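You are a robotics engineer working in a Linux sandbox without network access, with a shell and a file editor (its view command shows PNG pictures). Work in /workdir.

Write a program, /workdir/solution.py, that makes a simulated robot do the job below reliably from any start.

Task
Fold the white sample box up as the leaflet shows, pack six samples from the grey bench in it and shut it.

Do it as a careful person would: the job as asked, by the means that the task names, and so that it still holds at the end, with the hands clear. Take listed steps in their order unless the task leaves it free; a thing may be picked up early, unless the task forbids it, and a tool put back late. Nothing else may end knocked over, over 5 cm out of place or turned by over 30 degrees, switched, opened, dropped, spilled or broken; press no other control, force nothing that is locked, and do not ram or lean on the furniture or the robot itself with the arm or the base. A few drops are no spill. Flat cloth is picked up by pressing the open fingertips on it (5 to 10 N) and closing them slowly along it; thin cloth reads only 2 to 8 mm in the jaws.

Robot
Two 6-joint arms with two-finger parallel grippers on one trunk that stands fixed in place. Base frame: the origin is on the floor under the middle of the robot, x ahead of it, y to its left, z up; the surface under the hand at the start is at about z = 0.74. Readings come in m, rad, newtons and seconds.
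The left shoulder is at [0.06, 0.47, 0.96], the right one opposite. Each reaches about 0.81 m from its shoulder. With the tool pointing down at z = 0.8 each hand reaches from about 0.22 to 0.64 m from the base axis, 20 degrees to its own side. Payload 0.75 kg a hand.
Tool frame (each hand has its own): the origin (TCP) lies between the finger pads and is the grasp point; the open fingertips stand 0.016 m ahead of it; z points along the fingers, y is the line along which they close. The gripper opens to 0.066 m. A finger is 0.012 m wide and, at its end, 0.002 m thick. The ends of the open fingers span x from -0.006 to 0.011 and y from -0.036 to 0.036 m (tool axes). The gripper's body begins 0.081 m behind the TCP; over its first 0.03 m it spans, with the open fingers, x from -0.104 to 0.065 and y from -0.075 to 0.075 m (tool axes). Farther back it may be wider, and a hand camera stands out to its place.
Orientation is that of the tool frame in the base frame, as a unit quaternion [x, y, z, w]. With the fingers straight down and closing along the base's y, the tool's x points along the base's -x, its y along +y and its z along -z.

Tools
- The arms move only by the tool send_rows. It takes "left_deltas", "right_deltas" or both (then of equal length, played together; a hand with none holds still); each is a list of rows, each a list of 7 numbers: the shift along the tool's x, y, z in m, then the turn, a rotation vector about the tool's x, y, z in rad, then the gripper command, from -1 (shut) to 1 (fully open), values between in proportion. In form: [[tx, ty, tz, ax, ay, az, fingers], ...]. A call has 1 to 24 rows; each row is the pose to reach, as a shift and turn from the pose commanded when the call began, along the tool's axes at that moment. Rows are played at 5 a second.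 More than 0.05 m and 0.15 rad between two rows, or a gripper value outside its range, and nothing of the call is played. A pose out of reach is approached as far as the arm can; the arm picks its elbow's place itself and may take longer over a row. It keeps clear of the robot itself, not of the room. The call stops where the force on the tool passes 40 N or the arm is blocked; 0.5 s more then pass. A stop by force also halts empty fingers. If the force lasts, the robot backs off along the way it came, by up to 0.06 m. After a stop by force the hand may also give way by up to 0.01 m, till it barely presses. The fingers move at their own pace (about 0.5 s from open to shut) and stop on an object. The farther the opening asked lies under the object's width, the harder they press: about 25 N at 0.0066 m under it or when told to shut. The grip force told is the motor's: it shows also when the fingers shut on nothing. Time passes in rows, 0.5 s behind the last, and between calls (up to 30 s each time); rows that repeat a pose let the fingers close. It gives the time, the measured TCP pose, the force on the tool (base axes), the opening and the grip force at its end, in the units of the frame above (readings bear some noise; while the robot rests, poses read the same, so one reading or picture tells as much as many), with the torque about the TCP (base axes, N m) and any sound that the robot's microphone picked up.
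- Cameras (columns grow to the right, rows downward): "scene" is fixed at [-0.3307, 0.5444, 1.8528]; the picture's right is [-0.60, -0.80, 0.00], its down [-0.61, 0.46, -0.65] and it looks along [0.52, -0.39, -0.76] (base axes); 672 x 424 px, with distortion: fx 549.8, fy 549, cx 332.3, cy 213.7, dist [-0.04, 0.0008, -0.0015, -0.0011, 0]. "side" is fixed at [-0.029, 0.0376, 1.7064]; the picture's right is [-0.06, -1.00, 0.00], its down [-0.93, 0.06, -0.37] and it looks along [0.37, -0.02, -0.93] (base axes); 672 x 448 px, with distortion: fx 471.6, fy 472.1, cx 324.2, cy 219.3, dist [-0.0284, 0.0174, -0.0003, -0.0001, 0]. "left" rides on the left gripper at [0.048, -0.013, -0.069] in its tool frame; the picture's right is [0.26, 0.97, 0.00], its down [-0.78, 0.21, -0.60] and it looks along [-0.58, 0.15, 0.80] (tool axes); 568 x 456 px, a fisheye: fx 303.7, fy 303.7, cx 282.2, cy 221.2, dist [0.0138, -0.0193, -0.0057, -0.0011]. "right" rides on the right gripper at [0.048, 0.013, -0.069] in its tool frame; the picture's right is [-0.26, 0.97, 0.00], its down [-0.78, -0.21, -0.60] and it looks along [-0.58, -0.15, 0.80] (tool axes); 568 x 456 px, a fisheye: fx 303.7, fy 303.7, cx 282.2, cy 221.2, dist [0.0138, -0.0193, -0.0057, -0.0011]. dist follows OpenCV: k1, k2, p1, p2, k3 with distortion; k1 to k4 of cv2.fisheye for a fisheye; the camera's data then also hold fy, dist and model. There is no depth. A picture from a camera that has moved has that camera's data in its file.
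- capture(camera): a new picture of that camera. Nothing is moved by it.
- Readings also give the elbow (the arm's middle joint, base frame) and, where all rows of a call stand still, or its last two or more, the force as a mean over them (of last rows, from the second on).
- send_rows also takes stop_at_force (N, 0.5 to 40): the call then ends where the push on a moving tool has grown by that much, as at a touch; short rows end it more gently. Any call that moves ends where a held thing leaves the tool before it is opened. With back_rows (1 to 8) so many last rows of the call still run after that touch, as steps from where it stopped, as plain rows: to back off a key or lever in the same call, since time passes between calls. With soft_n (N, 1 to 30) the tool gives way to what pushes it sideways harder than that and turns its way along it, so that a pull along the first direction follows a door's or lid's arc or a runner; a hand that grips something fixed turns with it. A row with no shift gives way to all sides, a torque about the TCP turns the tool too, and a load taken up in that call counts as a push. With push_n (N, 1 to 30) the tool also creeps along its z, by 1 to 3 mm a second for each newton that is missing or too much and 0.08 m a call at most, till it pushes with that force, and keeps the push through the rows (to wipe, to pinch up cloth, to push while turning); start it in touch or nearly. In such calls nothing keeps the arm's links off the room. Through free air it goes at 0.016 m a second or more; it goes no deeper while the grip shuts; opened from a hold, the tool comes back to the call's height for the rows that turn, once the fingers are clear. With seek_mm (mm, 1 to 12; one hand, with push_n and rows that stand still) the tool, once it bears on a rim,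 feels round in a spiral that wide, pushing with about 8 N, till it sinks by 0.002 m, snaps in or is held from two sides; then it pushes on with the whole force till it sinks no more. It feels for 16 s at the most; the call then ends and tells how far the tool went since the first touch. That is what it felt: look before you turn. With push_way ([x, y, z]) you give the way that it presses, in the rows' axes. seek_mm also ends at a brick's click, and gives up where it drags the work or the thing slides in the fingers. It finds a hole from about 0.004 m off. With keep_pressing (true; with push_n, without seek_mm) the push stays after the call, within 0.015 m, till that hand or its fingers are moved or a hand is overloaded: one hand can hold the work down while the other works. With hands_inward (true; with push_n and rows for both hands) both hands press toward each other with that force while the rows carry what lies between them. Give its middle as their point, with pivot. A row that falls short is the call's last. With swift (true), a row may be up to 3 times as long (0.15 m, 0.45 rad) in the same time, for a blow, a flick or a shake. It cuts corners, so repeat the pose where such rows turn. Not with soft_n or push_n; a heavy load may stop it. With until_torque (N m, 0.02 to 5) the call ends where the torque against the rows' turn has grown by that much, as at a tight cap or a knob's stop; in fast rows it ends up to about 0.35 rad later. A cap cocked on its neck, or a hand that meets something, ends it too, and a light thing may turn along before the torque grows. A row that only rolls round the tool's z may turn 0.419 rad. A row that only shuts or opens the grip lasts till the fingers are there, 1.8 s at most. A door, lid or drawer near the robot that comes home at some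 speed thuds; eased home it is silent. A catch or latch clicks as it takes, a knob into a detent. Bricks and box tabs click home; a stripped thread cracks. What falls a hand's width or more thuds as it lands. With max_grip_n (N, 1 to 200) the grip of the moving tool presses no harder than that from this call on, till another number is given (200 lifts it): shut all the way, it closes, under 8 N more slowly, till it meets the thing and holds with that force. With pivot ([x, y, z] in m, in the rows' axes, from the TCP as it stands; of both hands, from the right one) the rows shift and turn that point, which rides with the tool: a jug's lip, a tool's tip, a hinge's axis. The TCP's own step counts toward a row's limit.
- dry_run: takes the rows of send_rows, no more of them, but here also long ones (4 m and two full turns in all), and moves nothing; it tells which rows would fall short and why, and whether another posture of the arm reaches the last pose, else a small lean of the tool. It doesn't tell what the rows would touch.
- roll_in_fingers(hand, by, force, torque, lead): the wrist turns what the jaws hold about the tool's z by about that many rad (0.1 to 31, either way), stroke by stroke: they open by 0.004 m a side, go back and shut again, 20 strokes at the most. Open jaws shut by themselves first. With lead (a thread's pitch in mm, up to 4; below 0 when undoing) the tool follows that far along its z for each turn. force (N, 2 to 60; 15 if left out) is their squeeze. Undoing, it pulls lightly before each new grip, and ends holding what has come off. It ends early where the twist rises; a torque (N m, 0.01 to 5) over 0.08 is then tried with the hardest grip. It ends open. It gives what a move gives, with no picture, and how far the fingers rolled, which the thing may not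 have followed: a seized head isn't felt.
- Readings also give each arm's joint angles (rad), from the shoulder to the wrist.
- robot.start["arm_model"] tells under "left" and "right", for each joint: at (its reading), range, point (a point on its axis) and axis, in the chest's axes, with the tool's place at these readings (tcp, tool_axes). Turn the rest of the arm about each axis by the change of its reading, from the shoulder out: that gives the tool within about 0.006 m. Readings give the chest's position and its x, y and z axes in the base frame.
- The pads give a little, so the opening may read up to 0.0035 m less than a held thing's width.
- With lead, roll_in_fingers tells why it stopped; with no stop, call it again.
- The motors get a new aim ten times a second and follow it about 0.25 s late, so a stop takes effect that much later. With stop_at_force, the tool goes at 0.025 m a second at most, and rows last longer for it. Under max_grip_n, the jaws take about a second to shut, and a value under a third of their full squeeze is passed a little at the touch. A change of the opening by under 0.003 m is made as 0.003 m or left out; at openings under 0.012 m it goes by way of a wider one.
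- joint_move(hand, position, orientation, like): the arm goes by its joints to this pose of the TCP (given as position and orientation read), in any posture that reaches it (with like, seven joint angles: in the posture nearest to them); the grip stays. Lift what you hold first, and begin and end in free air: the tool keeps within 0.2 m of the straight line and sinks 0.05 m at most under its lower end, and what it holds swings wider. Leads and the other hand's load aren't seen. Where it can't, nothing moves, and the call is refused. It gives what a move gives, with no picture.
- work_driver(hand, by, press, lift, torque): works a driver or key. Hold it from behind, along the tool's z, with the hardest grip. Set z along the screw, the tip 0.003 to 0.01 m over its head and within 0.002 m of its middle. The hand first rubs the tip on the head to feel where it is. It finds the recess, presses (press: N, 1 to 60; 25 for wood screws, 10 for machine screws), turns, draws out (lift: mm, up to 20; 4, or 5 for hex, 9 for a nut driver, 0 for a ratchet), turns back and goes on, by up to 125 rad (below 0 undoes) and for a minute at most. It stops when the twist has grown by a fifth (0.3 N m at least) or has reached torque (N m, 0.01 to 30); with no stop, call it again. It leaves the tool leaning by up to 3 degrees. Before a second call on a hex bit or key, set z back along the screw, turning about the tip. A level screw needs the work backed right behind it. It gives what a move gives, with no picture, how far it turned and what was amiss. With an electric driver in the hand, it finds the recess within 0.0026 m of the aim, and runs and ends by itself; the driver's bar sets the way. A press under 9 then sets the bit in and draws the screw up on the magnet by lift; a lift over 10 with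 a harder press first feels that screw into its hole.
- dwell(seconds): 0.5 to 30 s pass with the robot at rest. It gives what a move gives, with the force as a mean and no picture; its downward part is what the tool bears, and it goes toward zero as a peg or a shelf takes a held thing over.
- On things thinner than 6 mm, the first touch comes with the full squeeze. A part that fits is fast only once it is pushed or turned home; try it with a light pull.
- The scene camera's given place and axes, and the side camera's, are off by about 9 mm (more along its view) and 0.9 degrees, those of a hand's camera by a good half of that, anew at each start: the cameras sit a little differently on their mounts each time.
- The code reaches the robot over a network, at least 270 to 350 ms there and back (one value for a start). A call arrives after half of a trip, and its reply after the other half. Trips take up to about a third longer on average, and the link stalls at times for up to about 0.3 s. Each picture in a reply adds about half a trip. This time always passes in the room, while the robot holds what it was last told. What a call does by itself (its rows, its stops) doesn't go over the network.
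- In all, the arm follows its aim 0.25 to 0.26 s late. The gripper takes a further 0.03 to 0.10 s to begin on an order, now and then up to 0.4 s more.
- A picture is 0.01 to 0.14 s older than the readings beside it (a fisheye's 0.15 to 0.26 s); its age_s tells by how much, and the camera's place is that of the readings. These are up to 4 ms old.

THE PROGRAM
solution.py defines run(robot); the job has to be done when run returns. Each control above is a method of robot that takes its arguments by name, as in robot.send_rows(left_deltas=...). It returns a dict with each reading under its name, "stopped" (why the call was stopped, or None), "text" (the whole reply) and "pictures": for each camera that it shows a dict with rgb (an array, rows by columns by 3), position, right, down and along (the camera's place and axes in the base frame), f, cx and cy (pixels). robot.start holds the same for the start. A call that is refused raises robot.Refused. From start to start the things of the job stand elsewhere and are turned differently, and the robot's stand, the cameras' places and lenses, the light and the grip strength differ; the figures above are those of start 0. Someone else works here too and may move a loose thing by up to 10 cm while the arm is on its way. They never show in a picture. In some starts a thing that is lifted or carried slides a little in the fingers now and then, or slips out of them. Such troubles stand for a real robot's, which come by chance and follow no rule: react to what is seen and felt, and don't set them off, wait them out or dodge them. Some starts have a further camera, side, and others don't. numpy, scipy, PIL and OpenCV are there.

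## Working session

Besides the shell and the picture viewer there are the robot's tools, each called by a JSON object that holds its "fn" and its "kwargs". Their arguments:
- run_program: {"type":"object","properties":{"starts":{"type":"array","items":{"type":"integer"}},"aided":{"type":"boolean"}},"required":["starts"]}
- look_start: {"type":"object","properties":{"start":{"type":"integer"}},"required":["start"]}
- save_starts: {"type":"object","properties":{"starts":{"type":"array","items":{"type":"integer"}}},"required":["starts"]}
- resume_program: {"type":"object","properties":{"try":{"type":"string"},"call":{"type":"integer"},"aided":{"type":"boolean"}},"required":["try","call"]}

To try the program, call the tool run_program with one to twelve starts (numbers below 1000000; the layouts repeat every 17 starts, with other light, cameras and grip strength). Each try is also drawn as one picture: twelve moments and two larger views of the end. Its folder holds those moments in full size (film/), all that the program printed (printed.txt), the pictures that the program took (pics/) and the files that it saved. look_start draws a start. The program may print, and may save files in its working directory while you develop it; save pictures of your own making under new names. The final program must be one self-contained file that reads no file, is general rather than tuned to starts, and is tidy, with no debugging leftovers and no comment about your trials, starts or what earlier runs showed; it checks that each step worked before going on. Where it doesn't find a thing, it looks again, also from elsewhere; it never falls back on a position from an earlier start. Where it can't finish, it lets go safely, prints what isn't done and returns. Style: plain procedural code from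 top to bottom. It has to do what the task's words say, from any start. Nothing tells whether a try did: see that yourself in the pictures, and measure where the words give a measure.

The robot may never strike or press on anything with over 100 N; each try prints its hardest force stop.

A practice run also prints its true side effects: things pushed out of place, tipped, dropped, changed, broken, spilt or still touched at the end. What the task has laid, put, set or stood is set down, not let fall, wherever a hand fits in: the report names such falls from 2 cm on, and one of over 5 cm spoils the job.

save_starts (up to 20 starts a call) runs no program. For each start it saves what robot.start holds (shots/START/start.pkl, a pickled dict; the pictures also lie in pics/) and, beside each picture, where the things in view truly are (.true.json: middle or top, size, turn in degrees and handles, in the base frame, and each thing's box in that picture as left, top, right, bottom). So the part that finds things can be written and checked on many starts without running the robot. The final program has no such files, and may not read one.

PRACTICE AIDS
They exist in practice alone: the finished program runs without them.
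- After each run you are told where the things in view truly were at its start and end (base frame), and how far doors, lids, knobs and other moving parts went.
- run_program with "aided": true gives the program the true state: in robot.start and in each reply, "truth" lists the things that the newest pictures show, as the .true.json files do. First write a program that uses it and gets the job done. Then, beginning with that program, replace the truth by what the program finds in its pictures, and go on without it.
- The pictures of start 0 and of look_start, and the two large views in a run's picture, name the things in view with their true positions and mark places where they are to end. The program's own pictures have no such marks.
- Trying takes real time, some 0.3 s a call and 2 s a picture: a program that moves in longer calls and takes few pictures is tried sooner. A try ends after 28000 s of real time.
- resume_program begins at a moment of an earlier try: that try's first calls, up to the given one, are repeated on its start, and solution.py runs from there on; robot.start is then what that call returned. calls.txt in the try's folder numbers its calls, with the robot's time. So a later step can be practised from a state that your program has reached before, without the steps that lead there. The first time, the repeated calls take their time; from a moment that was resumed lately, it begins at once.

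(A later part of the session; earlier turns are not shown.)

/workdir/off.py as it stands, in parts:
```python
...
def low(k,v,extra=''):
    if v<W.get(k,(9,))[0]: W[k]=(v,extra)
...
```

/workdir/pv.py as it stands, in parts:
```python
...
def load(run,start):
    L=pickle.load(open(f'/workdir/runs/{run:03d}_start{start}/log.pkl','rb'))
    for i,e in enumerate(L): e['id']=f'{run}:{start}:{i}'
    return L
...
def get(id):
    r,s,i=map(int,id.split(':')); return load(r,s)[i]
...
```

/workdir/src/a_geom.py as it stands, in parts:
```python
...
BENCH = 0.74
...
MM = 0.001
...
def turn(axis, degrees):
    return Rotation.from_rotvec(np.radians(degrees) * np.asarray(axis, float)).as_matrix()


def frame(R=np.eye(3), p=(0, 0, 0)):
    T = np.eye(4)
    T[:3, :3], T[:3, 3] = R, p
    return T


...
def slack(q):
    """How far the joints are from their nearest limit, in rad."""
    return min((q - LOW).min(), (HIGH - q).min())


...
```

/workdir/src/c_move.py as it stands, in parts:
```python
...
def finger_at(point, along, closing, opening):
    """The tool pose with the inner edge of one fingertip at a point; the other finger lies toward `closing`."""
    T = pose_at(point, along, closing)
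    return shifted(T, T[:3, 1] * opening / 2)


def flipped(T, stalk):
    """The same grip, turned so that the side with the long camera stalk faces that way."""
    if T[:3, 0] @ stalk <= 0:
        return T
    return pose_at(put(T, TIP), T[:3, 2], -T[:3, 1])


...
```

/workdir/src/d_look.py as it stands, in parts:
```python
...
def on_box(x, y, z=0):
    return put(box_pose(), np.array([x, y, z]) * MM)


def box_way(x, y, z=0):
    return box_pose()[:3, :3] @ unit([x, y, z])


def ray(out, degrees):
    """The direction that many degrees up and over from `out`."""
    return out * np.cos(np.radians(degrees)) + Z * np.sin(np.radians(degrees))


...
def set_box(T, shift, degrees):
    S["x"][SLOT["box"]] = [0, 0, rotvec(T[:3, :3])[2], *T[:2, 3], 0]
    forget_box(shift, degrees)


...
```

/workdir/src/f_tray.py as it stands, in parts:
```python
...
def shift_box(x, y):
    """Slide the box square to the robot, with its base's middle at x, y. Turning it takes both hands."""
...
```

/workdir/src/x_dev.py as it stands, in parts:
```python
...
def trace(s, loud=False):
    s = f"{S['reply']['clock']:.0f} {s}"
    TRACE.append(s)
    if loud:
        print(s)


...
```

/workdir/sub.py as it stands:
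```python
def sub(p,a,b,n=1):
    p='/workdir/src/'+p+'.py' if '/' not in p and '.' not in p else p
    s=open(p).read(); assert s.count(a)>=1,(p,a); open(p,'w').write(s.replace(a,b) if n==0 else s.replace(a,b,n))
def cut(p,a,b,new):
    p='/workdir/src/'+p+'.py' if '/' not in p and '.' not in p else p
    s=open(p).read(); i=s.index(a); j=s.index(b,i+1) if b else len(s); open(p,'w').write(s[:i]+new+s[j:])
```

View /workdir/tmp/a.png

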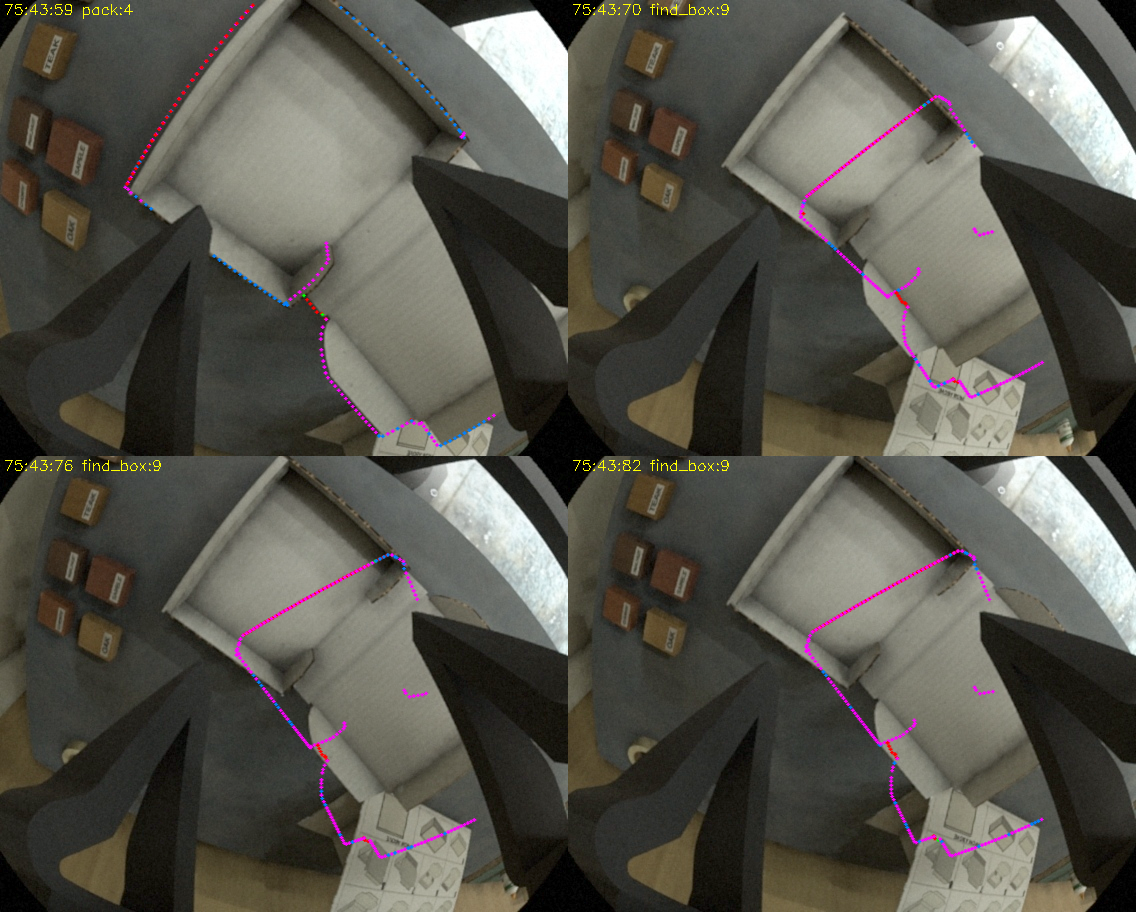

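```bash
cd /workdir && sed -n 1,215p src/f_tray.py; ls runs/075_start14/film
```

```text
# ---------------------------------------------------------------- holding and sliding the box

def tips_on(hand, point, twist=0.0):
    """Both fingertips on a level face, with the hand leaning toward its shoulder as far as its reach needs."""
    lean = np.arcsin(np.clip((np.linalg.norm((point - SHOULDER[hand])[:2]) - 0.52) / 0.216, 0.1, 0.72))
    out = turn(Z, twist) @ outward(hand, point)
    return pose_at(point + Z * 0.005 * np.sin(lean), ray(out, np.degrees(lean) - 90), np.cross(Z, out))


def slide(spots, motion, press, opening=JAW):
    """Press fingertips on something, {hand: point}, and carry them through a motion along the bench and a little beyond, as they slip."""
    ends = {}
    for hand, start in spots.items():
        way = put(motion, start) - start
        end = start + way + (0.1 * way + unit(way) * min(0.008, np.linalg.norm(way))) * (len(spots) - 0.85)
        twist = np.degrees(rotvec(motion[:3, :3])[2] - np.arcsin(np.cross(outward(hand, start), outward(hand, end))[2]))
        ends[hand] = tips_on(hand, start, -twist / 2), tips_on(hand, end, twist / 2), (0.55 * unit(way) - Z) * press
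        travel(hand, shifted(ends[hand][0], Z * 0.025), opening)
    count, paths = max(len(between(A, B, 0.012, 2.5)) for A, B, _ in ends.values()), {}
    for hand, (A, B, drag) in ends.items():
        rows = [row(shifted(A, Z * up)) for up in (0.017, 0.01, 0.005, 0.002, 0)] + [row(A, force=-Z * press * k) for k in (0.5, 1, 1)]
        rows += [row(blend(A, B, t), force=drag) for t in np.linspace(0, 1, count + 1)[1:]]
        paths[hand] = rows + [row(B, force=drag)] * 2 + [row(B, force=-Z * press)] + [row(shifted(B, Z * up)) for up in (0, 0.01, 0.025)]
    play(paths)


def shift_box(x, y):
    """Slide the box square to the robot, with its base's middle at x, y. Turning it takes both hands."""
    for _ in range(6):
        centre, askew = on_box(0, 0), abs(box_way(1, 0)[1]) > 0.06
        if not askew and (abs(centre[:2] - [x, y]) < [0.008, 0.012]).all():
            return
        if centre[1] < 0.15 and (askew or abs(centre[1] - y) > 0.05):
            spots, goal = {"left": on_box(0, 190, 3), "right": on_box(0, -45, 3)}, frame(p=[x, y, BENCH])
        else:
            spots, goal = {"left": on_box(0, 45, 3)}, frame(box_pose()[:3, :3], [min(x, centre[0]) if askew else x, y, BENCH])
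        slide(spots, goal @ inv(box_pose()), 11)
        set_box(goal, 0.01, 3)
        inspect("left", 0, 30)
    raise Setback("the box would not slide into place")


def pin(hand, x, y, z, lean, press, opening=0.06, stalk=-1, roll=0):
    """Hold the card down with the fingertips; the hand leans toward its own side."""
    def pose():
        side = own_side(hand)
        along = turn(box_way(0, 1), roll) @ turn(box_way(-side, 0), lean) @ -Z
        return flipped(pose_at(on_box(x, y, z + 5 * np.sin(np.radians(lean))), along, box_way(1, 0)), stalk * side * Y)

    if hand not in S["pins"]:
        make_room(hand)
        travel(hand, shifted(pose(), Z * (0.02 if opening else 0.05)), 0.06)
        look(hand)
        rows = [row(meant(hand), opening)] * 3 * (not opening) + toward(hand, pose(), step=0.007)
        play({hand: rows + [row(pose(), force=-Z * press * k) for k in (0.3, 0.6, 1)]})
        keep_pressing(hand)


def unpin(hand):
    del S["pins"][hand]
    T = meant(hand)
    play({hand: [row(T, force=-Z * 8), row(T)] + [row(shifted(T, Z * up)) for up in (0.008, 0.02)]})


# ---------------------------------------------------------------- the sides

STARTED = 6


def rub_up(hand, name, edge, hinge, top, stalk, lean=0, follow=0.9):
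    """Carry a point of a panel's free edge up about a crease by `top` degrees, and down again.

    The jaws shut with little force, so that one fingertip bears steadily on the edge."""
    width = 0.048

    def rub(angle, opening=0.0, lift=0.0, down=0.0):
        out, pivot = box_way(*np.subtract(edge, hinge)), on_box(*hinge, 1.5)
        tip = on_panel(name, *edge)[0]
        tip[2] = max(tip[2] - 0.008, BENCH + (0.1 + 5 * np.sin(np.radians(lean))) * MM) + lift * MM
        force = (ray(out, angle + 90) * min(angle / 12, 1) * 0.25 / ((tip - pivot) @ out) - ray(out, angle) * 5) * (opening == 0)
        tip, R = put(about(pivot, np.cross(out, Z), angle), tip), turn(np.cross(out, Z), follow * angle)
        T = flipped(finger_at(tip, R @ turn(box_way(-own_side(hand), 0), lean) @ ray(out, 263), R @ -out, width), stalk)
        return row(T, opening, force - Z * down, tip)

    wide = width + 0.008
    travel(hand, *rub(0, wide, 30)[:2], height=0.07)
    look(hand)
    above = rub(0, wide, 5)[0]
    move(hand, above, step=0.01)
    settle(hand, above)
    for side in SIDES:
        doubt([side], range(0, 48, 2))
    flat = on_panel(name, *edge)[0][2] < BENCH + 0.004
    play({hand: [rub(0, wide, 2), rub(0, wide)] + [rub(0, wide, down=2 * flat)] * 2})
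    play({hand: [rub(0, down=2 * flat)] * 4}, max_grip_n=4)
    if flat:
        play({hand: [rub(0, down=down) for down in (10, 20, 20)]})
    play({hand: [rub(0, down=down * flat) for down in (10, 4, 0)] + [rub(angle) for angle in np.linspace(0, top / 3, 7)[1:]]})
    if S["reply"][hand + "_width"] > 0.004:
        play({hand: [rub(angle) for angle in np.linspace(top / 3, top, 9)[1:]]})
        play({hand: [rub(angle) for angle in np.linspace(top, 2, 10)[1:]]})
    T = meant(hand)
    play({hand: [row(T, JAW)] * 3 + [row(shifted(T, Z * 0.02))]}, max_grip_n=200)
    forget_box(0.002, 1)


def start_sides(again):
    """No finger gets under a flat side. Tip the blank up about each side's crease, which leaves that side raised a little."""
    if min(map(angle_of, SIDES)) < STARTED:
        shift_box(0.418, 0.122)
    if angle_of("left side") < STARTED:
        pin("right", -93, 10, 3, 35, 22, 0, roll=-12)
        rub_up("left", "right side", (141.4, 60), (-96.5, 60), 40 + 3 * again, Y)
        unpin("right")
        set_fold("left side", 15, 5)
        inspect("left", 0, 0)
        expect(angle_of("left side") >= STARTED, "the near side stayed flat")
    if angle_of("right side") < STARTED:
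        pin("left", 93, 20, 3, 25, 22, 0)
        rub_up("right", "left side", (-141.4, -55), (96.5, -55), 40 + 3 * again, Y, 25, 0)
        withdraw("right")
        unpin("left")
        set_fold("left side", 30, 10)
        set_fold("right side", 15, 5)
        inspect("left", 0, 0)
        expect(angle_of("right side") >= STARTED, "the far side stayed flat")


def press_over(name, press):
    """Push a raised side over, almost flat, with the inner face of one left finger. It springs back to upright."""
    across, opening, top = (1 if "right" in name else -1), 0.05, 166

    def push(angle, force=0.0, gap=0.0):
        out, origin = box_way(across, 0), on_box(96.5 * across, 40, 1.5)
        reach = np.interp(angle, [70, 100], [min(12, 45 * np.sin(np.radians(first)) - 0.5), 11])
        tip = origin + (ray(out, angle) * 45 + ray(out, angle - 90) * 1.5 - ray(out, max(angle, 85)) * reach + out * gap) * MM
        T = flipped(finger_at(tip, ray(out, np.interp(angle, [30, 90], [262, 269])), -out, opening), Y)
        return row(T, opening, ray(out, np.interp(angle, [15, 40, 60, 180], [175, 150, 155, 270])) * force, tip)

    first = angle_of(name)
    travel("left", shifted(push(first, gap=6)[0], Z * 0.04), opening)
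    look("left")
    first, ears = angle_of(name), [ear for ear in FOLDS if PANELS[ear][0] == name]
    doubt([name] + ears, stages((0, 0, 0), (72, 0, 0), (94, -43, -43), (100, -43, -43), step=2.5))
    rows = toward("left", push(first, gap=6)[0]) + [push(first, gap=6), push(first, gap=2), push(first, 3), push(first, 6)]
    play({"left": rows + [push(angle, 7) for angle in np.arange(first, 90, 6)]})
    play({"left": [push(angle, 5) for angle in np.linspace(max(first, 90), 135, 10)]})
    play({"left": [push(angle, np.interp(angle, [135, 152, top], [5, 8, press])) for angle in np.linspace(139, top, 14)]})
    play({"left": [push(top, press)] * 20})
    play({"left": [push(angle, 5 * (angle - 90) / (top - 90)) for angle in np.linspace(top, 80, 10)]})
    move("left", shifted(meant("left"), Z * 0.04), step=0.015)
    set_fold(name, 90, 4)
    for ear in ears:
        set_fold(ear, -39, 5)
    forget_box(0.001, 0.5)


def fold_sides(again):
    for name in SIDES[::-1]:
        if angle_of(name) < 85:
            pin("right", 0, -68, 3, 42, 24)
            press_over(name, 18 + 2 * again)
    if "right" in S["pins"]:
        unpin("right")
    inspect("left", 0, 0)
    expect(min(map(angle_of, SIDES)) > 84 - 2 * again, "a side does not stand upright")


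# ---------------------------------------------------------------- ears and the double front wall

# corners of the last 28 mm of a finger
FINGER = np.array([(3.5 + way * (5 + 0.34 * back), -thick, 16 - back) for back in (0, 28) for way in (-1, 1) for thick in (0.087 * back, 1.5 + 0.45 * back)]) * MM


def sweep_ear(hand, name, top, stalk):
    """Swing an ear in with one fingertip, low down, so that the side stays as it is."""
    across, along = (1 if "right" in name else -1), (1 if "back" in name else -1)
    opening, fingers = 0.062, turn(box_way(-own_side(hand), 0), 26) @ -Z

    def push(angle, force=0.0, gap=0.0):
        spot, inward = on_panel(name, across * 110, along * 123, {name: angle})
        T = finger_at(spot, fingers, box_way(-across, 0), opening)
        corners = put(T, FINGER - Y * opening / 2)
        return row(flipped(shifted(T, -inward * (((corners - spot) @ inward).max() + gap)), stalk * own_side(hand) * Y), opening, inward * force)

    travel(hand, shifted(push(angle_of(name), gap=0.01)[0], -fingers * 0.05), opening)
    look(hand)
    first = angle_of(name)
    doubt([name], range(-50, 100, 3))
    move(hand, shifted(push(first, gap=0.01)[0], -fingers * 0.045))
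    rows = toward(hand, push(first, gap=0.01)[0], step=0.012) + [push(first, gap=0.005)]
    play({hand: rows + [push(angle, 1.5) for angle in np.arange(first, 60, 8)]})
    play({hand: [push(angle, 1.5) for angle in np.linspace(max(first, 60), top, 12)] + [push(top, 1.5)]})
    play({hand: [push(angle) for angle in np.linspace(top, 85, 5)] + [row(shifted(push(75)[0], Z * up)) for up in (0.015, 0.04)]})
    set_fold(name, 0.55 * top - 4, 5)
    set_fold(PANELS[name][0], angle_of(PANELS[name][0]) - 3, 4)
    forget_box(0.001, 0.5)


def pin_base():
    if "left" not in S["pins"]:
        if min(map(angle_of, FRONT_EARS)) < 60 or len(between(box_pose(), frame(p=[0.41, -0.03, BENCH]), 0.025, 8)) > 1:
            shift_box(0.41, -0.03)
        pin("left", 0, 45, 3, 40, 23)


def fold_front_ears(again):
    for name in FRONT_EARS:
        if angle_of(name) < 68:
            pin_base()
            sweep_ear("right", name, 150 + 4 * again, -1)
    inspect("right", 0, -90)
    expect(min(map(angle_of, FRONT_EARS)) > 66, "a front ear did not stay in")
00_0s.png
01_42s.png
02_87s.png
03_151s.png
04_236s.png
05_275s.png
06_332s.png
07_395s.png
08_460s.png
09_503s.png
10_539s.png
11_558s.png
```

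View /workdir/runs/075_start14/film.png

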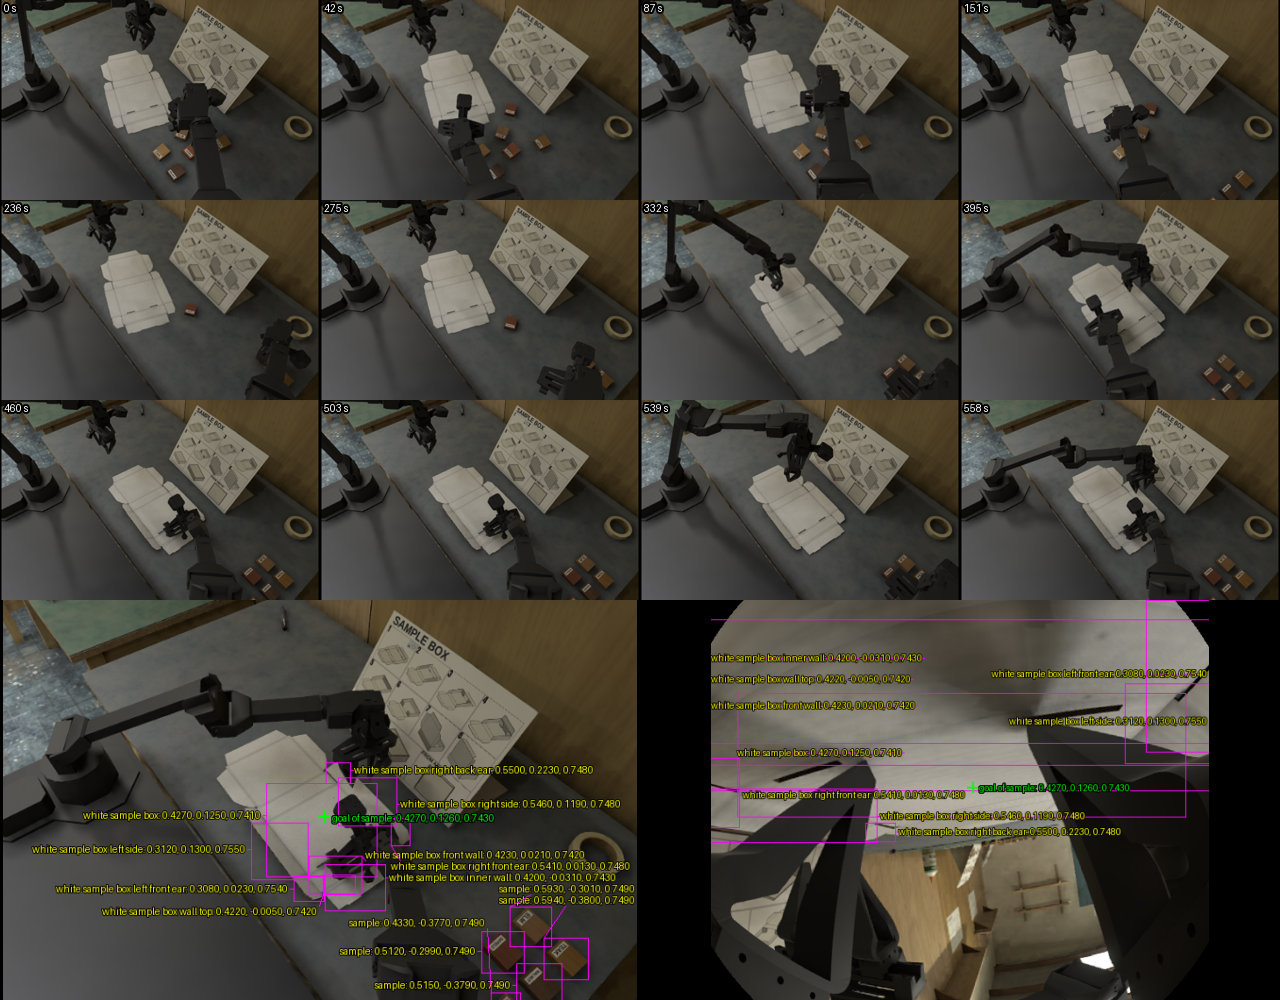

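```bash
cd /workdir && grep -n "def slack" -A12 src/a_geom.py; grep -n "def joints_for" -A32 src/a_geom.py; sed -n 1,200p off.py; python3 - <<'E'
exec(open('pv.py').read())
for id in ('75:14:49','75:14:53'):
    e=get(id); print(e['reply']['left_joint angles'], slack(e['q']['left']))
E
```

```text
127:def slack(q):
128-    """How far the joints are from their nearest limit, in rad."""
129-    return min((q - LOW).min(), (HIGH - q).min())
130-
131-
132-# balls (x, y, z, radius) that cover one finger and the rest of a hand, in the tool frame
133-FINGER_BALLS = np.array([(3.5 * (back < 30) + way * min(17, 2 + 0.2 * back), 0.8 + min(0.27 * back, 17), 16 - back, min(4.5 + 0.22 * back, 17))
134-                         for back in (2, 7, 13, 20, 28, 38, 50, 64, 78) for way in (-1, 0, 1)]) * MM
135-HAND_BALLS = np.array([(0, y, -90, 25) for y in (-56, -28, 0, 28, 56)] +
136-                      [(50, 0, -74, 22), (-45, 0, -105, 22), (-85, 0, -105, 27), (0, 0, -135, 40), (0, 0, -185, 40)]) * MM
137-
138-
139-def arm_balls(hand, q, opening):
111:def joints_for(hand, T, like=None):
112-    """Joint angles for a tool pose (the nearest stretch if out of reach); the wrist is turned as in `like`."""
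113-    R = T[:3, :3] @ FLANGE[:3, :3].T
114-    w = T[:3, 3] - R[:, 0] * FLANGE[0, 3] - SHOULDER[hand]
115-    upper, crook = np.hypot(0.06, 0.3), np.arctan2(0.06, 0.3)
116-    d = np.clip(np.linalg.norm(w), 0.02, upper + 0.29999)
117-    waist = np.arctan2(w[1], w[0])
118-    lift = np.arctan2(np.hypot(w[0], w[1]), w[2]) - np.arccos((upper ** 2 + d * d - 0.09) / (2 * upper * d)) - crook
119-    elbow = np.pi - np.arccos((upper ** 2 + 0.09 - d * d) / (0.6 * upper)) + crook
120-    M = (spin(Z * waist) @ spin(Y * (lift + elbow - np.pi / 2))).T @ R
121-    roll, pitch, twist = np.arctan2(M[1, 0], -M[2, 0]), np.arccos(np.clip(M[0, 0], -1, 1)), np.arctan2(M[0, 1], M[0, 2])
122-    q = np.array([waist, lift, elbow, roll, pitch, twist]) * SIGN[hand]
123-    flipped = q - np.pi * np.sign(q) * [0, 0, 0, 1, 0, 1] - 2 * q * [0, 0, 0, 0, 1, 0]
124-    return q if like is None or abs(q - like).sum() <= abs(flipped - like).sum() else flipped
125-
126-
127-def slack(q):
128-    """How far the joints are from their nearest limit, in rad."""
129-    return min((q - LOW).min(), (HIGH - q).min())
130-
131-
132-# balls (x, y, z, radius) that cover one finger and the rest of a hand, in the tool frame
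133-FINGER_BALLS = np.array([(3.5 * (back < 30) + way * min(17, 2 + 0.2 * back), 0.8 + min(0.27 * back, 17), 16 - back, min(4.5 + 0.22 * back, 17))
134-                         for back in (2, 7, 13, 20, 28, 38, 50, 64, 78) for way in (-1, 0, 1)]) * MM
135-HAND_BALLS = np.array([(0, y, -90, 25) for y in (-56, -28, 0, 28, 56)] +
136-                      [(50, 0, -74, 22), (-45, 0, -105, 22), (-85, 0, -105, 27), (0, 0, -135, 40), (0, 0, -185, 40)]) * MM
137-
138-
139-def arm_balls(hand, q, opening):
140-    """Balls that cover an arm, in the base frame."""
141-    frames = chain(hand, q, S["x"][SLOT[hand]])
142-    finger = FINGER_BALLS + [0, opening / 2, 0, 0]
143-    balls = np.vstack([finger, finger * [1, -1, 1, 1], HAND_BALLS])
# offline kinematic check against a perfectly tracking fake robot: python3 off.py LAYOUT [FROM_STEP] [UNTIL_STEP]
import glob,pickle,sys,json
from scipy.spatial import cKDTree
exec(''.join(open(f).read() for f in sorted(glob.glob('/workdir/src/[a-w]*_*.py'))))
def boxpts(x,y,z,d=10):
    g=[np.linspace(a,b,max(2,int((b-a)/d)+1)) for a,b in (x,y,z)]
    return np.stack(np.meshgrid(*g),-1).reshape(-1,3)
BODYP=np.r_[boxpts((-22,22),(-75,75),(-103,-76)),boxpts((-104,-60),(-22,22),(-125,-85)),boxpts((-60,30),(-30,30),(-200,-103),15),boxpts((38,65),(-22,22),(-80,-59))]*MM
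def fingers(w):
    P=[]
    for z in np.linspace(8,-76,15):
        d=16-z; hx=min(28,5+d*0.34); t=min(28,1.5+d*0.45)
        P+=[(3.5*(d<30)+sx*hx,s*(w*500+y),z) for s in(-1,1) for sx in(-1,0,1) for y in (d*0.087,t)]
    return np.array(P)*MM
W={}
def merge(known,seen): return [F for F in known if all(np.linalg.norm(F[:3,3]-T[:3,3])>0.035 for T in seen)]+seen
def caller():
    f=sys._getframe(2); n=[]
    while f and len(n)<2:
        if f.f_code.co_name not in ('play','move','squeeze'): n.append(f.f_code.co_name+f':{f.f_lineno-f.f_code.co_firstlineno}')
        f=f.f_back
    return '<'.join(n)
class Fake:
    Refused=KeyError
    def __init__(s,n):
        s.start=pickle.load(open(f'/workdir/shots/{n}/start.pkl','rb')); s.t=0
    def reply(s):
        r={'stopped':None,'text':'','clock':s.t,'heard':'click'}
        for h in HANDS:
            q=S['goal'][h]; r[h+'_joint angles']=np.insert(q,2,0); r[h+'_position']=told(h,q)[:3,3]; o=S['opening'][h]
            r[h+'_width']=o if o>0 else S['w0']; r[h+'_grasp_force']=20*(o==0)
        return r
    def send_rows(s,**k):
        s.t+=max(len(k.get(h+'_deltas',[])) for h in HANDS)*.2+.9
        return s.reply()
    def joint_move(s,**k): return s.reply()
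def low(k,v,extra=''):
    if v<W.get(k,(9,))[0]: W[k]=(v,extra)
def cloud(h,T,w): return put(T,np.r_[BODYP,fingers(w)])
_play=play
def play(paths,**o):
    who=caller(); W.clear()
    if not who.startswith('travel'): S['w0']={"start_front":.002,'pick':.045,'put_in':.045,'set_down':.045,'bend_in_air':.002,'wings_in':.002}.get(who.split(':')[0],.009)
    for h,path in paths.items():
        oh=HANDS[h=='left']; tree=cKDTree(cloud(oh,meant(oh),S['opening'][oh])); w=S['opening'][h]; q=S['goal'][h]
        fr=panel_frames(box_pose(),fold_angles())
        bp=cKDTree(np.concatenate([put(fr[n],RIM_PLACE[RIM_PANEL==i]) for i,n in enumerate(NAMES)]))
        for T,op,wr in path:
            w=w if op is None else op; q=solve(h,T,q); qq=q+GIVE*SIGN[h]*[wr@twists(F)[:,:3]@ax for F,ax in zip(chain(h,q),AXES)]; j=np.minimum(qq-LOW,HIGH-qq)
            low('slack',j.min(),f'{h[0]}{j.argmin()+1}'); low('miss',-np.linalg.norm(true_tool(h,q)[:3,3]-T[:3,3]),h[0])
            low('pitch',abs(q[4]),h[0]); low('room',body_gap(T),h[0]); low('easel',leaflet_gap(T),h[0]); low('box',bp.query(put(T,BODYP))[0].min(),h[0])
            if len(paths)==1: low('hands',tree.query(cloud(h,T,w))[0].min())
            if who.startswith('travel'): low('fing',bp.query(put(T,fingers(w)))[0].min(),h[0])
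    lim=dict(pitch=0.2,slack=0.08,miss=-0.001,room=0.01,easel=0.0,box=0.01,hands=0.02,fing=0.004)
    bad=' '.join(f"{k} {v*(1 if k in('slack','pitch') else 1000):.{2 if k in('slack','pitch') else 0}f}{e}" for k,(v,e) in W.items() if v<lim[k])
    if bad: print('  ',who,bad)
    return _play(paths,**o)
picture=look=lambda *a:None
settle=search_box=lambda *a,**k:None
_fb=find_box
def find_box():
    S["lost"]=False; _fb()
fit=accept=prepare=lambda *a,**k:None
PACKED=[]
def free_slots(pic): return list(SLOTS[len(PACKED):])
shows=lambda *a:True
hidden_=0
_put=put_in
def put_in(grip,x,y): _put(grip,x,y); PACKED.append(frame(p=on_box(x,y,3)))
def samples_in(pic,least=0): return [T for T in SAMPLES]
_pick=pick
def pick(sample,grip):
    r=_pick(sample,grip); SAMPLES[:]=[T for T in SAMPLES if np.linalg.norm(T[:3,3]-sample[:3,3])>0.03]; return r
_park=park
def park(*a):
    p=_park(*a)
    if p is not None: SAMPLES.append(p)
    return p
if __name__=='__main__':
  for n in map(int,sys.argv[1].split(',')):
    r=Fake(n); begin(r); S['w0']=0.009
    for h in HANDS: S['aim'][h]=told(h,S['q'][h])
    T={}; SAMPLES=[]; PACKED.clear()
    for f in glob.glob(f'/workdir/shots/{n}/pics/*.true.json'):
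        t=json.load(open(f)); t=t if isinstance(t,list) else t['things']
        T.update({x['name']:x for x in t}); SAMPLES=merge(SAMPLES,[frame(turn(Z,x['yaw']),[*x['centre'][:2],BENCH]) for x in t if x['name']=='sample'])
    b=T['white sample box']; set_box(frame(turn(Z,b['yaw']),b['centre']),0,0)
    for _,step in STEPS:
        if step.__name__==(sys.argv+[None])[2]: break
        if step.__name__=='clear_bench' and len(SAMPLES)<6: continue
        try: step(0)
        except Setback as e: print('  SETBACK',e)
        print(n,step.__name__,f'{r.t:.0f}s')
        if len(sys.argv)>3: stand_back(); find_box()
    else: stand_back()
[0.539, 1.183, 0.0, 0.431, 0.089, 1.609, 2.1] 0.03700781086215077
[0.536, 1.185, 0.0, 0.449, 0.091, 1.595, 2.094] 0.036889787245291794
```

```bash
cd /workdir && sed -n 120,214p src/x_dev.py; sed -n 215,331p src/f_tray.py
```

```text
        failed = " FAILED"
        if not CHEAT:
            LOG[-1].update(doubts=dict(doubts or {}), after=S["x"].copy(), look=True)
            trace(f"look {camera} {caller()} FAILED", True)
            raise
    e = LOG[-1]
    e.update(doubts=dict(doubts or {}), after=S["x"].copy(), look=True)
    if "base" in TR:
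        b, f, x = TR["base"], fold_angles(), S["x"][SLOT["box"]]
        d, dyaw = (x[3:5] - b["centre"][:2]) * 1000, np.degrees(x[2]) - b["yaw"]
        d -= S.get("offset", 0)
        wrong = {n: a for n, a in e["folds"].items() if abs(f[n] - a) > (4 if n in SIDES + LID + FRONT[:1] else 8)}
        big = bool(failed or wrong or abs(dyaw) > 1.6 or abs(d).max() > (4 if "offset" in S else 25))
        trace(f"#{CALLS[0]} look {camera} {caller()}{failed} {S['match']} err {fmt(d)},{dyaw:.1f} " + " ".join(f"{AB[n]}{f[n]:.0f}/{a:.0f}" for n, a in wrong.items()) + " FIX" * (big and CHEAT) + f" {time.process_time() - t0:.1f}s" + state())
        if big and CHEAT:
            S["fixes"] = S.get("fixes", 0) + 1
            S["x"], S["P"] = x0, P0
            inject(e["folds"])
            S["x"][117:119] += S.get("offset", 0) * MM
            r = match_box(S["pic"], {})
            if r["good"].sum() > 25:
                accept(r)
    else:
        x = S["x"][SLOT["box"]]
        trace(f"#{CALLS[0]} look {camera} {caller()} {S['match']} box {fmt(x[3:5] * 1000)},{np.degrees(x[2]):.0f} moved {fmt((S['x'] - x0)[117:119] * 1000)} " + " ".join(f"{AB[n]}={angle_of(n):.0f}" for n in sum(doubts or {}, ())))
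    return S["pic"]


class Counting:
    def __init__(self, robot):
        self.robot, self.start, self.Refused = robot, robot.start, robot.Refused

    def __getattr__(self, name):
        def call(**kw):
            CALLS[0] += 1
            return getattr(self.robot, name)(**kw)
        return call


def checkpoint(label):
    keep = {k: v for k, v in S.items() if k not in ("robot", "pic")}
    keep["reply"] = {k: v for k, v in S["reply"].items() if k != "pictures"}
    CKPT[label] = (CALLS[0], pickle.dumps(keep), pickle.dumps(TR))


class Done(BaseException):
    pass


def staged(step):
    def wrapped(again):
        if not again:
            checkpoint(step.__name__)
            if step.__name__ == UNTIL:
                raise Done
        trace(f"== {step.__name__} {again}")
        fixes = S.get("fixes", 0)
        try:
            step(again)
        except (Setback, S["robot"].Refused) as trouble:
            trace(f"{step.__name__} SETBACK {str(trouble)[:90]}", True)
            if again + 1 >= GIVE_UP:
                raise Done
            raise
        if step.__name__ == "survey" and "base" in TR:
            S["offset"] = (S["x"][117:119] - TR["base"]["centre"][:2]) * 1000
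        trace(f"{step.__name__} ok" + (f" ({S['fixes'] - fixes} fixes)" if S.get("fixes", 0) > fixes else ""), True)
    wrapped.__name__ = step.__name__
    return wrapped


GIVE_UP = 3
_begin, _run = begin, run
def begin(robot):
    if not RESUME:
        return _begin(robot)
    known = pickle.loads(zlib.decompress(base64.b64decode(RESUME)))
    CALLS[0], saved, tr = known[min(known, key=lambda t: abs(t - robot.start["clock"]))]
    S.update(pickle.loads(saved), robot=robot)
    TR.update(pickle.loads(tr))


def run(robot):
    global STEPS
    names = [step.__name__ for _, step in STEPS]
    STEPS = [(a, staged(globals()[step.__name__])) for a, step in STEPS[names.index(FROM) if FROM else 0:]]
    try:
        _run(Counting(robot))
    except Done:
        pass
    finally:
        checkpoint("end")
        open("trace.txt", "w").write("\n".join(TRACE) + "\n")
        pickle.dump(LOG, open("log.pkl", "wb"))
        pickle.dump(CKPT, open("ckpt.pkl", "wb"))
    expect(min(map(angle_of, FRONT_EARS)) > 66, "a front ear did not stay in")


def front_state():
    """The front wall's angle, and that of the inner wall against it."""
    return angle_of("front wall"), angle_of("wall top") + angle_of("inner wall")


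def start_front(top):
    """Tip the tray up about the front crease by its near side, which leaves the front wall raised a little."""
    def grip():
        return flipped(pose_at(on_box(-96.5, 20, 24), turn(box_way(-1, 0), 40) @ -Z, box_way(1, 0)), -Y)

    pin("right", 0, -78, 3, 35, 22, 0)
    unpin("left")
    travel("left", grip() @ frame(p=-Z * 0.045), 0.036)
    look("left")
    T = grip()
    play({"left": toward("left", T) + [row(T)] + [row(T, 0)] * 4})
    expect(0.0008 < S["reply"]["left_width"] < 0.005, "I missed the near side")
    doubt(["front wall"], range(0, 24, 2))
    tipped = [row(about(on_box(0, -81.5, 1.5), box_way(1, 0), angle) @ about(put(T, TIP), box_way(1, 0), -0.2 * angle) @ T, 0, Z * min(2, angle / 5))
              for angle in np.linspace(0, top, 14)]
    play({"left": tipped + tipped[-1:] * 4})
    play({"left": tipped[::-1]})
    let_go("left", 0.045)
    set_fold("front wall", 0.45 * (top - 13), 4)
    forget_box(0.003, 1)
    unpin("right")


def roll_front():
    """Raise the front wall and roll the inner wall over the ears with the leading finger, till the jaws stand astride both."""
    def push(front, roll, force=0.0, gap=0.0):
        out, angle, top = box_way(0, -1), front + roll, np.clip(roll - 13, roll / 2, 90)
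        edge, inward = on_panel("inner wall", 0, -175.5, zip(FRONT, (front, top, roll - top)))
        lean = np.interp(angle, [30, 90], [32, 0])
        slope = max(angle, 114 - lean)
        reach = min(np.interp(angle, [180, 225], [0.013, 0.01]), (edge[2] - BENCH - 0.0025) / max(0.1, np.sin(np.radians(min(slope, 90)))))
        tip = edge - ray(out, slope) * reach + out * gap - inward * np.interp(angle, [180, 240], [0.001, 0])
        opening = np.clip((on_box(0, -83.5) - tip) @ out + np.interp(angle, [150, 200, 222], [0.016, 0.013, 0.002]), 0, JAW) * (angle > 130)
        T = flipped(finger_at(tip, ray(out, 270 - lean), out, opening), X)
        return row(T, opening, ray(out, 180 + front - np.interp(angle, [30, 90], [30, 0])) * force, tip)

    travel("right", shifted(push(*front_state(), gap=0.008)[0], Z * 0.03), 0)
    look("right", {("front wall",): angle_of("front wall") + np.arange(-8, 9)})
    first = front_state()
    stops = [first] + [stop for stop in ((35, 22), (40, 60), (50, 85), (70, 85), (87, 85), (89, 110), (90, 135)) if sum(stop) > sum(first)]
    rows = toward("right", push(*first, gap=0.008)[0], step=0.008) + [push(*first, gap=gap) for gap in (0.008, 0.004, 0)] + [push(*first, 4)]
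    play({"right": rows + [push(*p, 4) for p in stages(*stops[:2], step=4)]})
    play({"right": [push(*p, 4) for p in stages(*stops[1:], step=5)]})


def astride(width, tilt, height, front=90, opening=None, down=0.0, pull=0.0):
    """The right hand's outer finger on the front wall, that high up it, and the other one over the inner wall."""
    out = box_way(0, -1)
    tip = on_box(0, -81.5, 1.5) + (ray(out, front) * (height - 1.5) + ray(out, front - 90) * 2) * MM
    T = flipped(finger_at(tip, ray(out, 270 - tilt), -out, width * MM), X)
    return row(T, width * MM if opening is None else opening, out * pull - Z * down)


def reroll_front():
    """Bring a front wall that has been rolled before, and has sprung back, between the jaws again."""
    travel("right", shifted(astride(62, 30, 36, 35)[0], Z * 0.04), 0.062)
    look("right")
    rows = toward("right", astride(62, 30, 36, 35)[0]) + [astride(62, 30, 36, front) for front in np.linspace(35, 90, 12)]
    play({"right": rows + [astride(*p, down=2) for p in stages((62, 30, 36), (44, 24, 35), (38, 8, 28), (35, -2, 25), step=4)]})


def latch():
    """Pinch the double wall together low down and tilt the hand, so that the tabs ride over the base to their slots."""
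    for height, pull in ((13, 4), (12, 7), (11, 9), (11, 9)):
        play({"right": [astride(*p, down=5) for p in stages((33, -2, 24), (28, -2, height), step=3)] + [astride(28, -2, height, down=5)] * 2})
        play({"right": [astride(width, tilt, height, 90, 0, 2, pull) for width, tilt in ((24, -2), (20, -2), (18, -2), (15, 1), (13, 4), (11, 8), (11, 8))]})
        if S["reply"]["right_width"] < 0.012:
            break
    expect(0.006 < S["reply"]["right_width"] < 0.012, "the inner wall did not come down")
    play({"right": [astride(11, tilt, 12, 90, 0) for tilt in (2, -3, -8)] + [astride(11, -4, 16, 90, 0.025)] * 3})
    move("right", shifted(meant("right"), Z * 0.06), step=0.015)
    for name, angle in zip(SIDES + FRONT_EARS + FRONT, (90, 90, 90, 90, 90, 82, 97)):
        set_fold(name, angle, 5 if angle != 90 else 1.5)
    forget_box(0.001, 0.5)


def pin_wall_top(press=22):
    pin("right", 0, -76, 48, 0, press, stalk=1)


def fold_front(again):
    pin_base()
    if on_panel("inner wall", 0, -175.5)[0][2] < BENCH + 0.006:
        start_front(40 + 3 * again)
        pin_base()
        inspect("right", 0, -110)
        expect(on_panel("inner wall", 0, -175.5)[0][2] > BENCH + 0.006, "the front wall stayed flat")
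    doubt(FRONT, stages((0, 0, 0), (12, 0, 0), (12, 92, 2), (21, 92, 2), (15, 20, 5), (25, 40, 12), (50, 50, 40), (50, 40, 70), (52, 55, 75), (90, 80, 100), (90, 90, 90), step=3))
    if sum(front_state()) < 130:
        roll_front()
    else:
        reroll_front()
    latch()
    pin_wall_top(22 + 2 * min(again, 2))
    for name in FRONT:
        set_fold(name, 90, 1.5)
    expect(S["clicks"] >= 2 or again > 1, "the tabs did not click")
    unpin("left")


def fold_back_ears(again):
    for name in BACK_EARS:
        if angle_of(name) < 80:
            pin_wall_top()
            sweep_ear("left", name, 168 + 2 * again, 1)
    inspect("left", 0, 110)
    expect(min(map(angle_of, BACK_EARS)) > 79, "a back ear did not stay in")
    if "right" in S["pins"]:
        unpin("right")
```

```bash
cd /workdir && grep -n "^LOW\|^HIGH\|^SIGN\|^GIVE" src/a_geom.py; python3 - <<'E'
from sub import *
sub('off.py',"fit=accept=prepare=lambda *a,**k:None","fit=accept=prepare=lambda *a,**k:None\nmatch_fingers=lambda *a:True\nimport os\nOFF=np.array(eval(os.environ.get('OFF','0,0,0')),float)\n_sb=set_box\ndef set_box(T,a,b): _sb(frame(turn(Z,OFF[2])@T[:3,:3],T[:3,3]+[*OFF[:2]*MM,0]) if a==0.01 or a==0.004 else T,a,b)")
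sub('off.py',"low('pitch',abs(q[4]),h[0]);","low('pitch',abs(q[4]),h[0]); low('elbow',abs(q[2])-0.197,h[0]);")
sub('off.py',"lim=dict(pitch=0.2,","lim=dict(elbow=0.4,pitch=0.2,")
sub('off.py',"(1 if k in('slack','pitch') else 1000):.{2 if k in('slack','pitch') else 0}","(1 if k in('slack','pitch','elbow') else 1000):.{2 if k in('slack','pitch','elbow') else 0}")
E
python3 off.py 7 2>&1 | cut -c1-150
```

```text
89:SIGN = {"left": np.array([-1, 1, 1, -1, 1, -1.0]), "right": np.ones(6)}
91:LOW = np.array([-3.05, -1.81, 0.2, -3.05, -1.83, -3.05])
92:HIGH = np.array([3.05, 1.22, 3.1, 3.05, 2.19, 3.05])
96:GIVE = np.array([0.012, 0.0038, 0.0044, 0.03, 0.02, 0.05])
7 survey 30s
7 clear_bench 120s
7 start_sides 221s
   travel:14<press_over:12 elbow 0.31l
   press_over:17<fold_sides:4 slack 0.05l2
   travel:14<press_over:12 hands 20
7 fold_sides 292s
7 fold_front_ears 353s
   start_front:10<fold_front:3 box 8l
   start_front:15<fold_front:3 box 8l
   start_front:16<fold_front:3 box 8l
   let_go:5<start_front:17 box 8l
7 fold_front 427s
7 fold_back_ears 467s
7 raise_lid 503s
   bend_in_air:10<bend_lid_flaps:7 easel -1l
7 bend_lid_flaps 573s
7 pack 692s
   lean_lid:5<shut:6 box 10l
7 shut 788s
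```

```bash
cd /workdir && python3 - <<'E'
from sub import *
sub('src/f_tray.py',"""        out, origin = box_way(across, 0), on_box(96.5 * across, 40, 1.5)
        reach = np.interp(angle, [70, 100], [min(12, 45 * np.sin(np.radians(first)) - 0.5), 11])
        tip = origin + (ray(out, angle) * 45 + ray(out, angle - 90) * 1.5 - ray(out, max(angle, 85)) * reach + out * gap) * MM
        T = flipped(finger_at(tip, ray(out, np.interp(angle, [30, 90], [262, 269])), -out, opening), Y)
""","""        out, origin, lean = box_way(across, 0), on_box(96.5 * across, 40, 1.5), np.interp(angle, [30, 90], [10 * (across > 0), 0])
        reach = np.interp(angle, [70, 100], [min(12, 45 * np.sin(np.radians(first)) - 0.5 - 0.08 * lean), 11])
        tip = origin + (ray(out, angle) * 45 + ray(out, angle - 90) * 1.5 - ray(out, max(angle, 85)) * reach + out * gap) * MM
        T = flipped(finger_at(tip, turn(box_way(-1, 0), lean) @ ray(out, np.interp(angle, [30, 90], [262, 269])), -out, opening), Y)
""")
sub('off.py',"lim=dict(elbow=0.4,pitch=0.2,slack=0.08,","lim=dict(elbow=0.35,pitch=0.2,slack=0.1,")
E
for o in 7.9,-11.9,-3 7.9,11.9,3; do echo == $o; OFF=$o python3 off.py 7 2>&1 | cut -c1-150 > tmp/o$o.txt & done; wait; for o in -7.9,-11.9,3 -7.9,11.9,-3; do OFF=$o python3 off.py 7 2>&1 | cut -c1-150 > tmp/o$o.txt & done; wait; for o in 7.9,-11.9,-3 7.9,11.9,3 -7.9,-11.9,3 -7.9,11.9,-3; do echo == $o; grep -v "^7" tmp/o$o.txt | grep -v "box [89]l\|box 10l" | sort | uniq -c; done
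```

```text
== 7.9,-11.9,-3
== 7.9,11.9,3
== 7.9,-11.9,-3
      1    bend_in_air:10<bend_lid_flaps:7 easel -24l
      1    bend_in_air:13<bend_lid_flaps:7 easel -18l
      1    press_over:17<fold_sides:4 slack 0.03l2 easel -9l
      1    rub_up:19<start_sides:6 slack 0.03l2
      1    rub_up:24<start_sides:6 slack 0.01l2 easel -1l
      1    rub_up:25<start_sides:6 slack 0.01l2 easel -1l
      1    rub_up:27<start_sides:6 slack -0.03l2 easel -1l
      1    rub_up:28<start_sides:6 slack -0.01l2 easel -1l
      1    rub_up:31<start_sides:6 slack 0.08l2
      1    rub_up:33<start_sides:6 slack 0.08l2
      1    travel:14<bend_in_air:7 easel -22l
      1    travel:14<press_over:12 slack 0.09l2 elbow 0.29l
      1    travel:14<rub_up:16 slack 0.06l2 elbow 0.29l
== 7.9,11.9,3
      1    press_over:17<fold_sides:4 easel -0l
      1    slide:14<shift_box:10 pitch 0.19r
== -7.9,-11.9,3
== -7.9,11.9,-3
      1    bend_in_air:10<bend_lid_flaps:7 easel -8l
      1    bend_in_air:13<bend_lid_flaps:7 easel -2l
      1    travel:14<bend_in_air:7 easel -6l
```

```bash
cd /workdir && for d in runs/07[0-5]_start*; do [ -f $d/trace.txt ] && python3 - $d <<'E'
import sys,re
box=None; out=[]
for l in open(sys.argv[1]+'/trace.txt'):
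    m=re.search(r'box (\d+,-?\d+,-?\d+)',l)
    if m: box=m.group(1)
    if re.search(r'== (fold_sides|fold_front|raise_lid|shut) 0',l) or ('rub_up' in l and not out): out.append(box)
print(sys.argv[1][5:],*out)
E
done; python3 - <<'E'
import json,glob
for n in range(17):
    T={}
    for f in glob.glob(f'/workdir/shots/{n}/pics/*.true.json'):
        t=json.load(open(f)); t=t if isinstance(t,list) else t['things']
        T.update({x['name']:x for x in t})
    print(n,[(k,v.get('centre'),v.get('size'),v.get('yaw')) for k,v in T.items() if not k.startswith(('white','sample'))])
E
```

```text
070_start0 425,125,1 425,125,2 417,-32,0 415,-34,-1 404,-116,-9
070_start1 423,126,-2 422,127,-1 420,-25,-1 418,-25,-1 406,-109,-9
070_start10
070_start3
070_start4
070_start6 416,123,-2 415,122,-1 414,-24,-1 413,-24,-1 410,-115,-9
071_start10 411,121,-1 412,122,0 405,-31,-1
071_start11 414,126,1 414,125,3 403,-23,0 402,-24,0 402,-112,-10
071_start12 429,123,1 429,124,2 420,-35,-1 418,-35,-1 410,-114,-10
071_start15 420,128,2 420,130,3 412,-30,-1
071_start3 423,117,0 423,117,2 414,-40,-1 414,-39,-1 401,-116,-9
071_start4 412,112,0 412,114,1 400,-27,-2 400,-29,-3 407,-113,-8
072_start10 419,118,-1 419,121,0 414,-39,-2 414,-40,-2 411,-119,-10
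072_start15 418,125,3 418,125,0 416,-40,0
072_start2 430,120,1 430,120,2 414,-24,0 413,-25,-1 414,-113,-9
072_start5 415,131,0 414,132,2 408,-31,-2 407,-33,-3 409,-119,-9
072_start7 415,131,1 414,131,2 409,-24,0 406,-27,0 404,-111,-9
072_start8 417,120,2 418,120,3 403,-29,0 402,-31,-1 412,-120,-10
075_start13 424,122,0 425,123,1 420,-32,0 419,-33,0 415,-111,-9
075_start14 426,124,-3 427,125,-3
075_start15 419,125,3 419,126,4 410,-28,-1 409,-29,-1 408,-115,-9
075_start36 429,128,0 429,129,1 424,-29,-1 423,-30,-2 418,-115,-9
075_start43 415,121,2 415,121,3 406,-32,0 405,-33,-1
075_start9 421,113,2 424,113,3 415,-33,-1 414,-33,-1 407,-121,-10
0 []
1 []
2 []
3 []
4 []
5 []
6 []
7 []
8 []
9 []
10 []
11 []
12 []
13 []
14 []
15 []
16 []
```

```bash
cd /workdir && python3 - <<'E'
from sub import *
sub('src/f_tray.py',"shift_box(0.418, 0.122)","shift_box(0.412, 0.128)")
sub('src/f_tray.py',"frame(p=[0.41, -0.03, BENCH]), 0.025, 8)) > 1:\n            shift_box(0.41, -0.03)","frame(p=[0.4, -0.03, BENCH]), 0.025, 8)) > 1:\n            shift_box(0.4, -0.03)")
E
O="7.9,-11.9,-3 7.9,11.9,3 -7.9,-11.9,3 -7.9,11.9,-3 -7.9,-11.9,-3 -7.9,11.9,3"
for o in $O; do OFF=$o python3 off.py 7 2>&1 | cut -c1-150 > tmp/o$o.txt & done; wait; for o in $O; do echo == $o $(tail -1 tmp/o$o.txt); grep -v "^7" tmp/o$o.txt | grep -v "box [89]l\|box 10l" | sort | uniq -c; done
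```

```text
== 7.9,-11.9,-3 7 shut 786s
      1    bend_in_air:10<bend_lid_flaps:7 easel -14l
      1    bend_in_air:13<bend_lid_flaps:7 easel -8l
      1    press_over:17<fold_sides:4 slack 0.09l2 easel -3l
      1    rub_up:19<start_sides:6 slack 0.09l2
      1    rub_up:24<start_sides:6 slack 0.08l2
      1    rub_up:25<start_sides:6 slack 0.08l2
      1    rub_up:27<start_sides:6 slack 0.03l2
      1    rub_up:28<start_sides:6 slack 0.06l2
      1    travel:14<bend_in_air:7 easel -12l
== 7.9,11.9,3 7 shut 788s
      1    slide:14<shift_box:10 pitch 0.17r
== -7.9,-11.9,3 7 shut 784s
== -7.9,11.9,-3 7 shut 792s
== -7.9,-11.9,-3 7 shut 787s
== -7.9,11.9,3 7 shut 789s
```

```bash
cd /workdir && python3 - <<'E'
from sub import *
sub('src/f_tray.py',"shift_box(0.412, 0.128)","shift_box(0.406, 0.128)")
sub('src/f_tray.py',"frame(p=[0.4, -0.03, BENCH]), 0.025, 8)) > 1:\n            shift_box(0.4, -0.03)","frame(p=[0.39, -0.03, BENCH]), 0.025, 8)) > 1:\n            shift_box(0.39, -0.03)")
E
O="7.9,-11.9,-3 -7.9,-11.9,3 -7.9,11.9,-3 -14,0,0"
for o in $O; do OFF=$o python3 off.py 7 2>&1 | cut -c1-150 > tmp/o$o.txt & done; wait; for o in $O; do echo == $o $(tail -1 tmp/o$o.txt); grep -v "^7" tmp/o$o.txt | grep -v "box [89]l\|box 10l" | sort | uniq -c; done
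```

```text
== 7.9,-11.9,-3 7 shut 785s
      1    bend_in_air:10<bend_lid_flaps:7 easel -4l
      1    rub_up:27<start_sides:6 slack 0.07l2
      1    rub_up:28<start_sides:6 slack 0.09l2
      1    travel:14<bend_in_air:7 easel -2l
== -7.9,-11.9,3 7 shut 785s
      1    sweep_ear:17<fold_back_ears:4 room 6l
== -7.9,11.9,-3 7 shut 792s
      1    sweep_ear:17<fold_front_ears:4 room 6r
== -14,0,0 7 shut 664s
      1    press_over:17<fold_sides:4 room 2l
     11    slide:14<shift_box:10 hands 1
      1    sweep_ear:17<fold_back_ears:4 room 2l box 3l
     11    travel:14<hover:8 hands 2
      1    travel:14<hover:8 hands 3
     11    travel:14<slide:8 hands 0
      1    travel:14<sweep_ear:11 hands 2
      1    wings_in:16<shut:7 box 4r
      1    wings_in:19<shut:7 box 5r
      2   SETBACK a hand would come too low
      3   SETBACK the box would not slide into place
```

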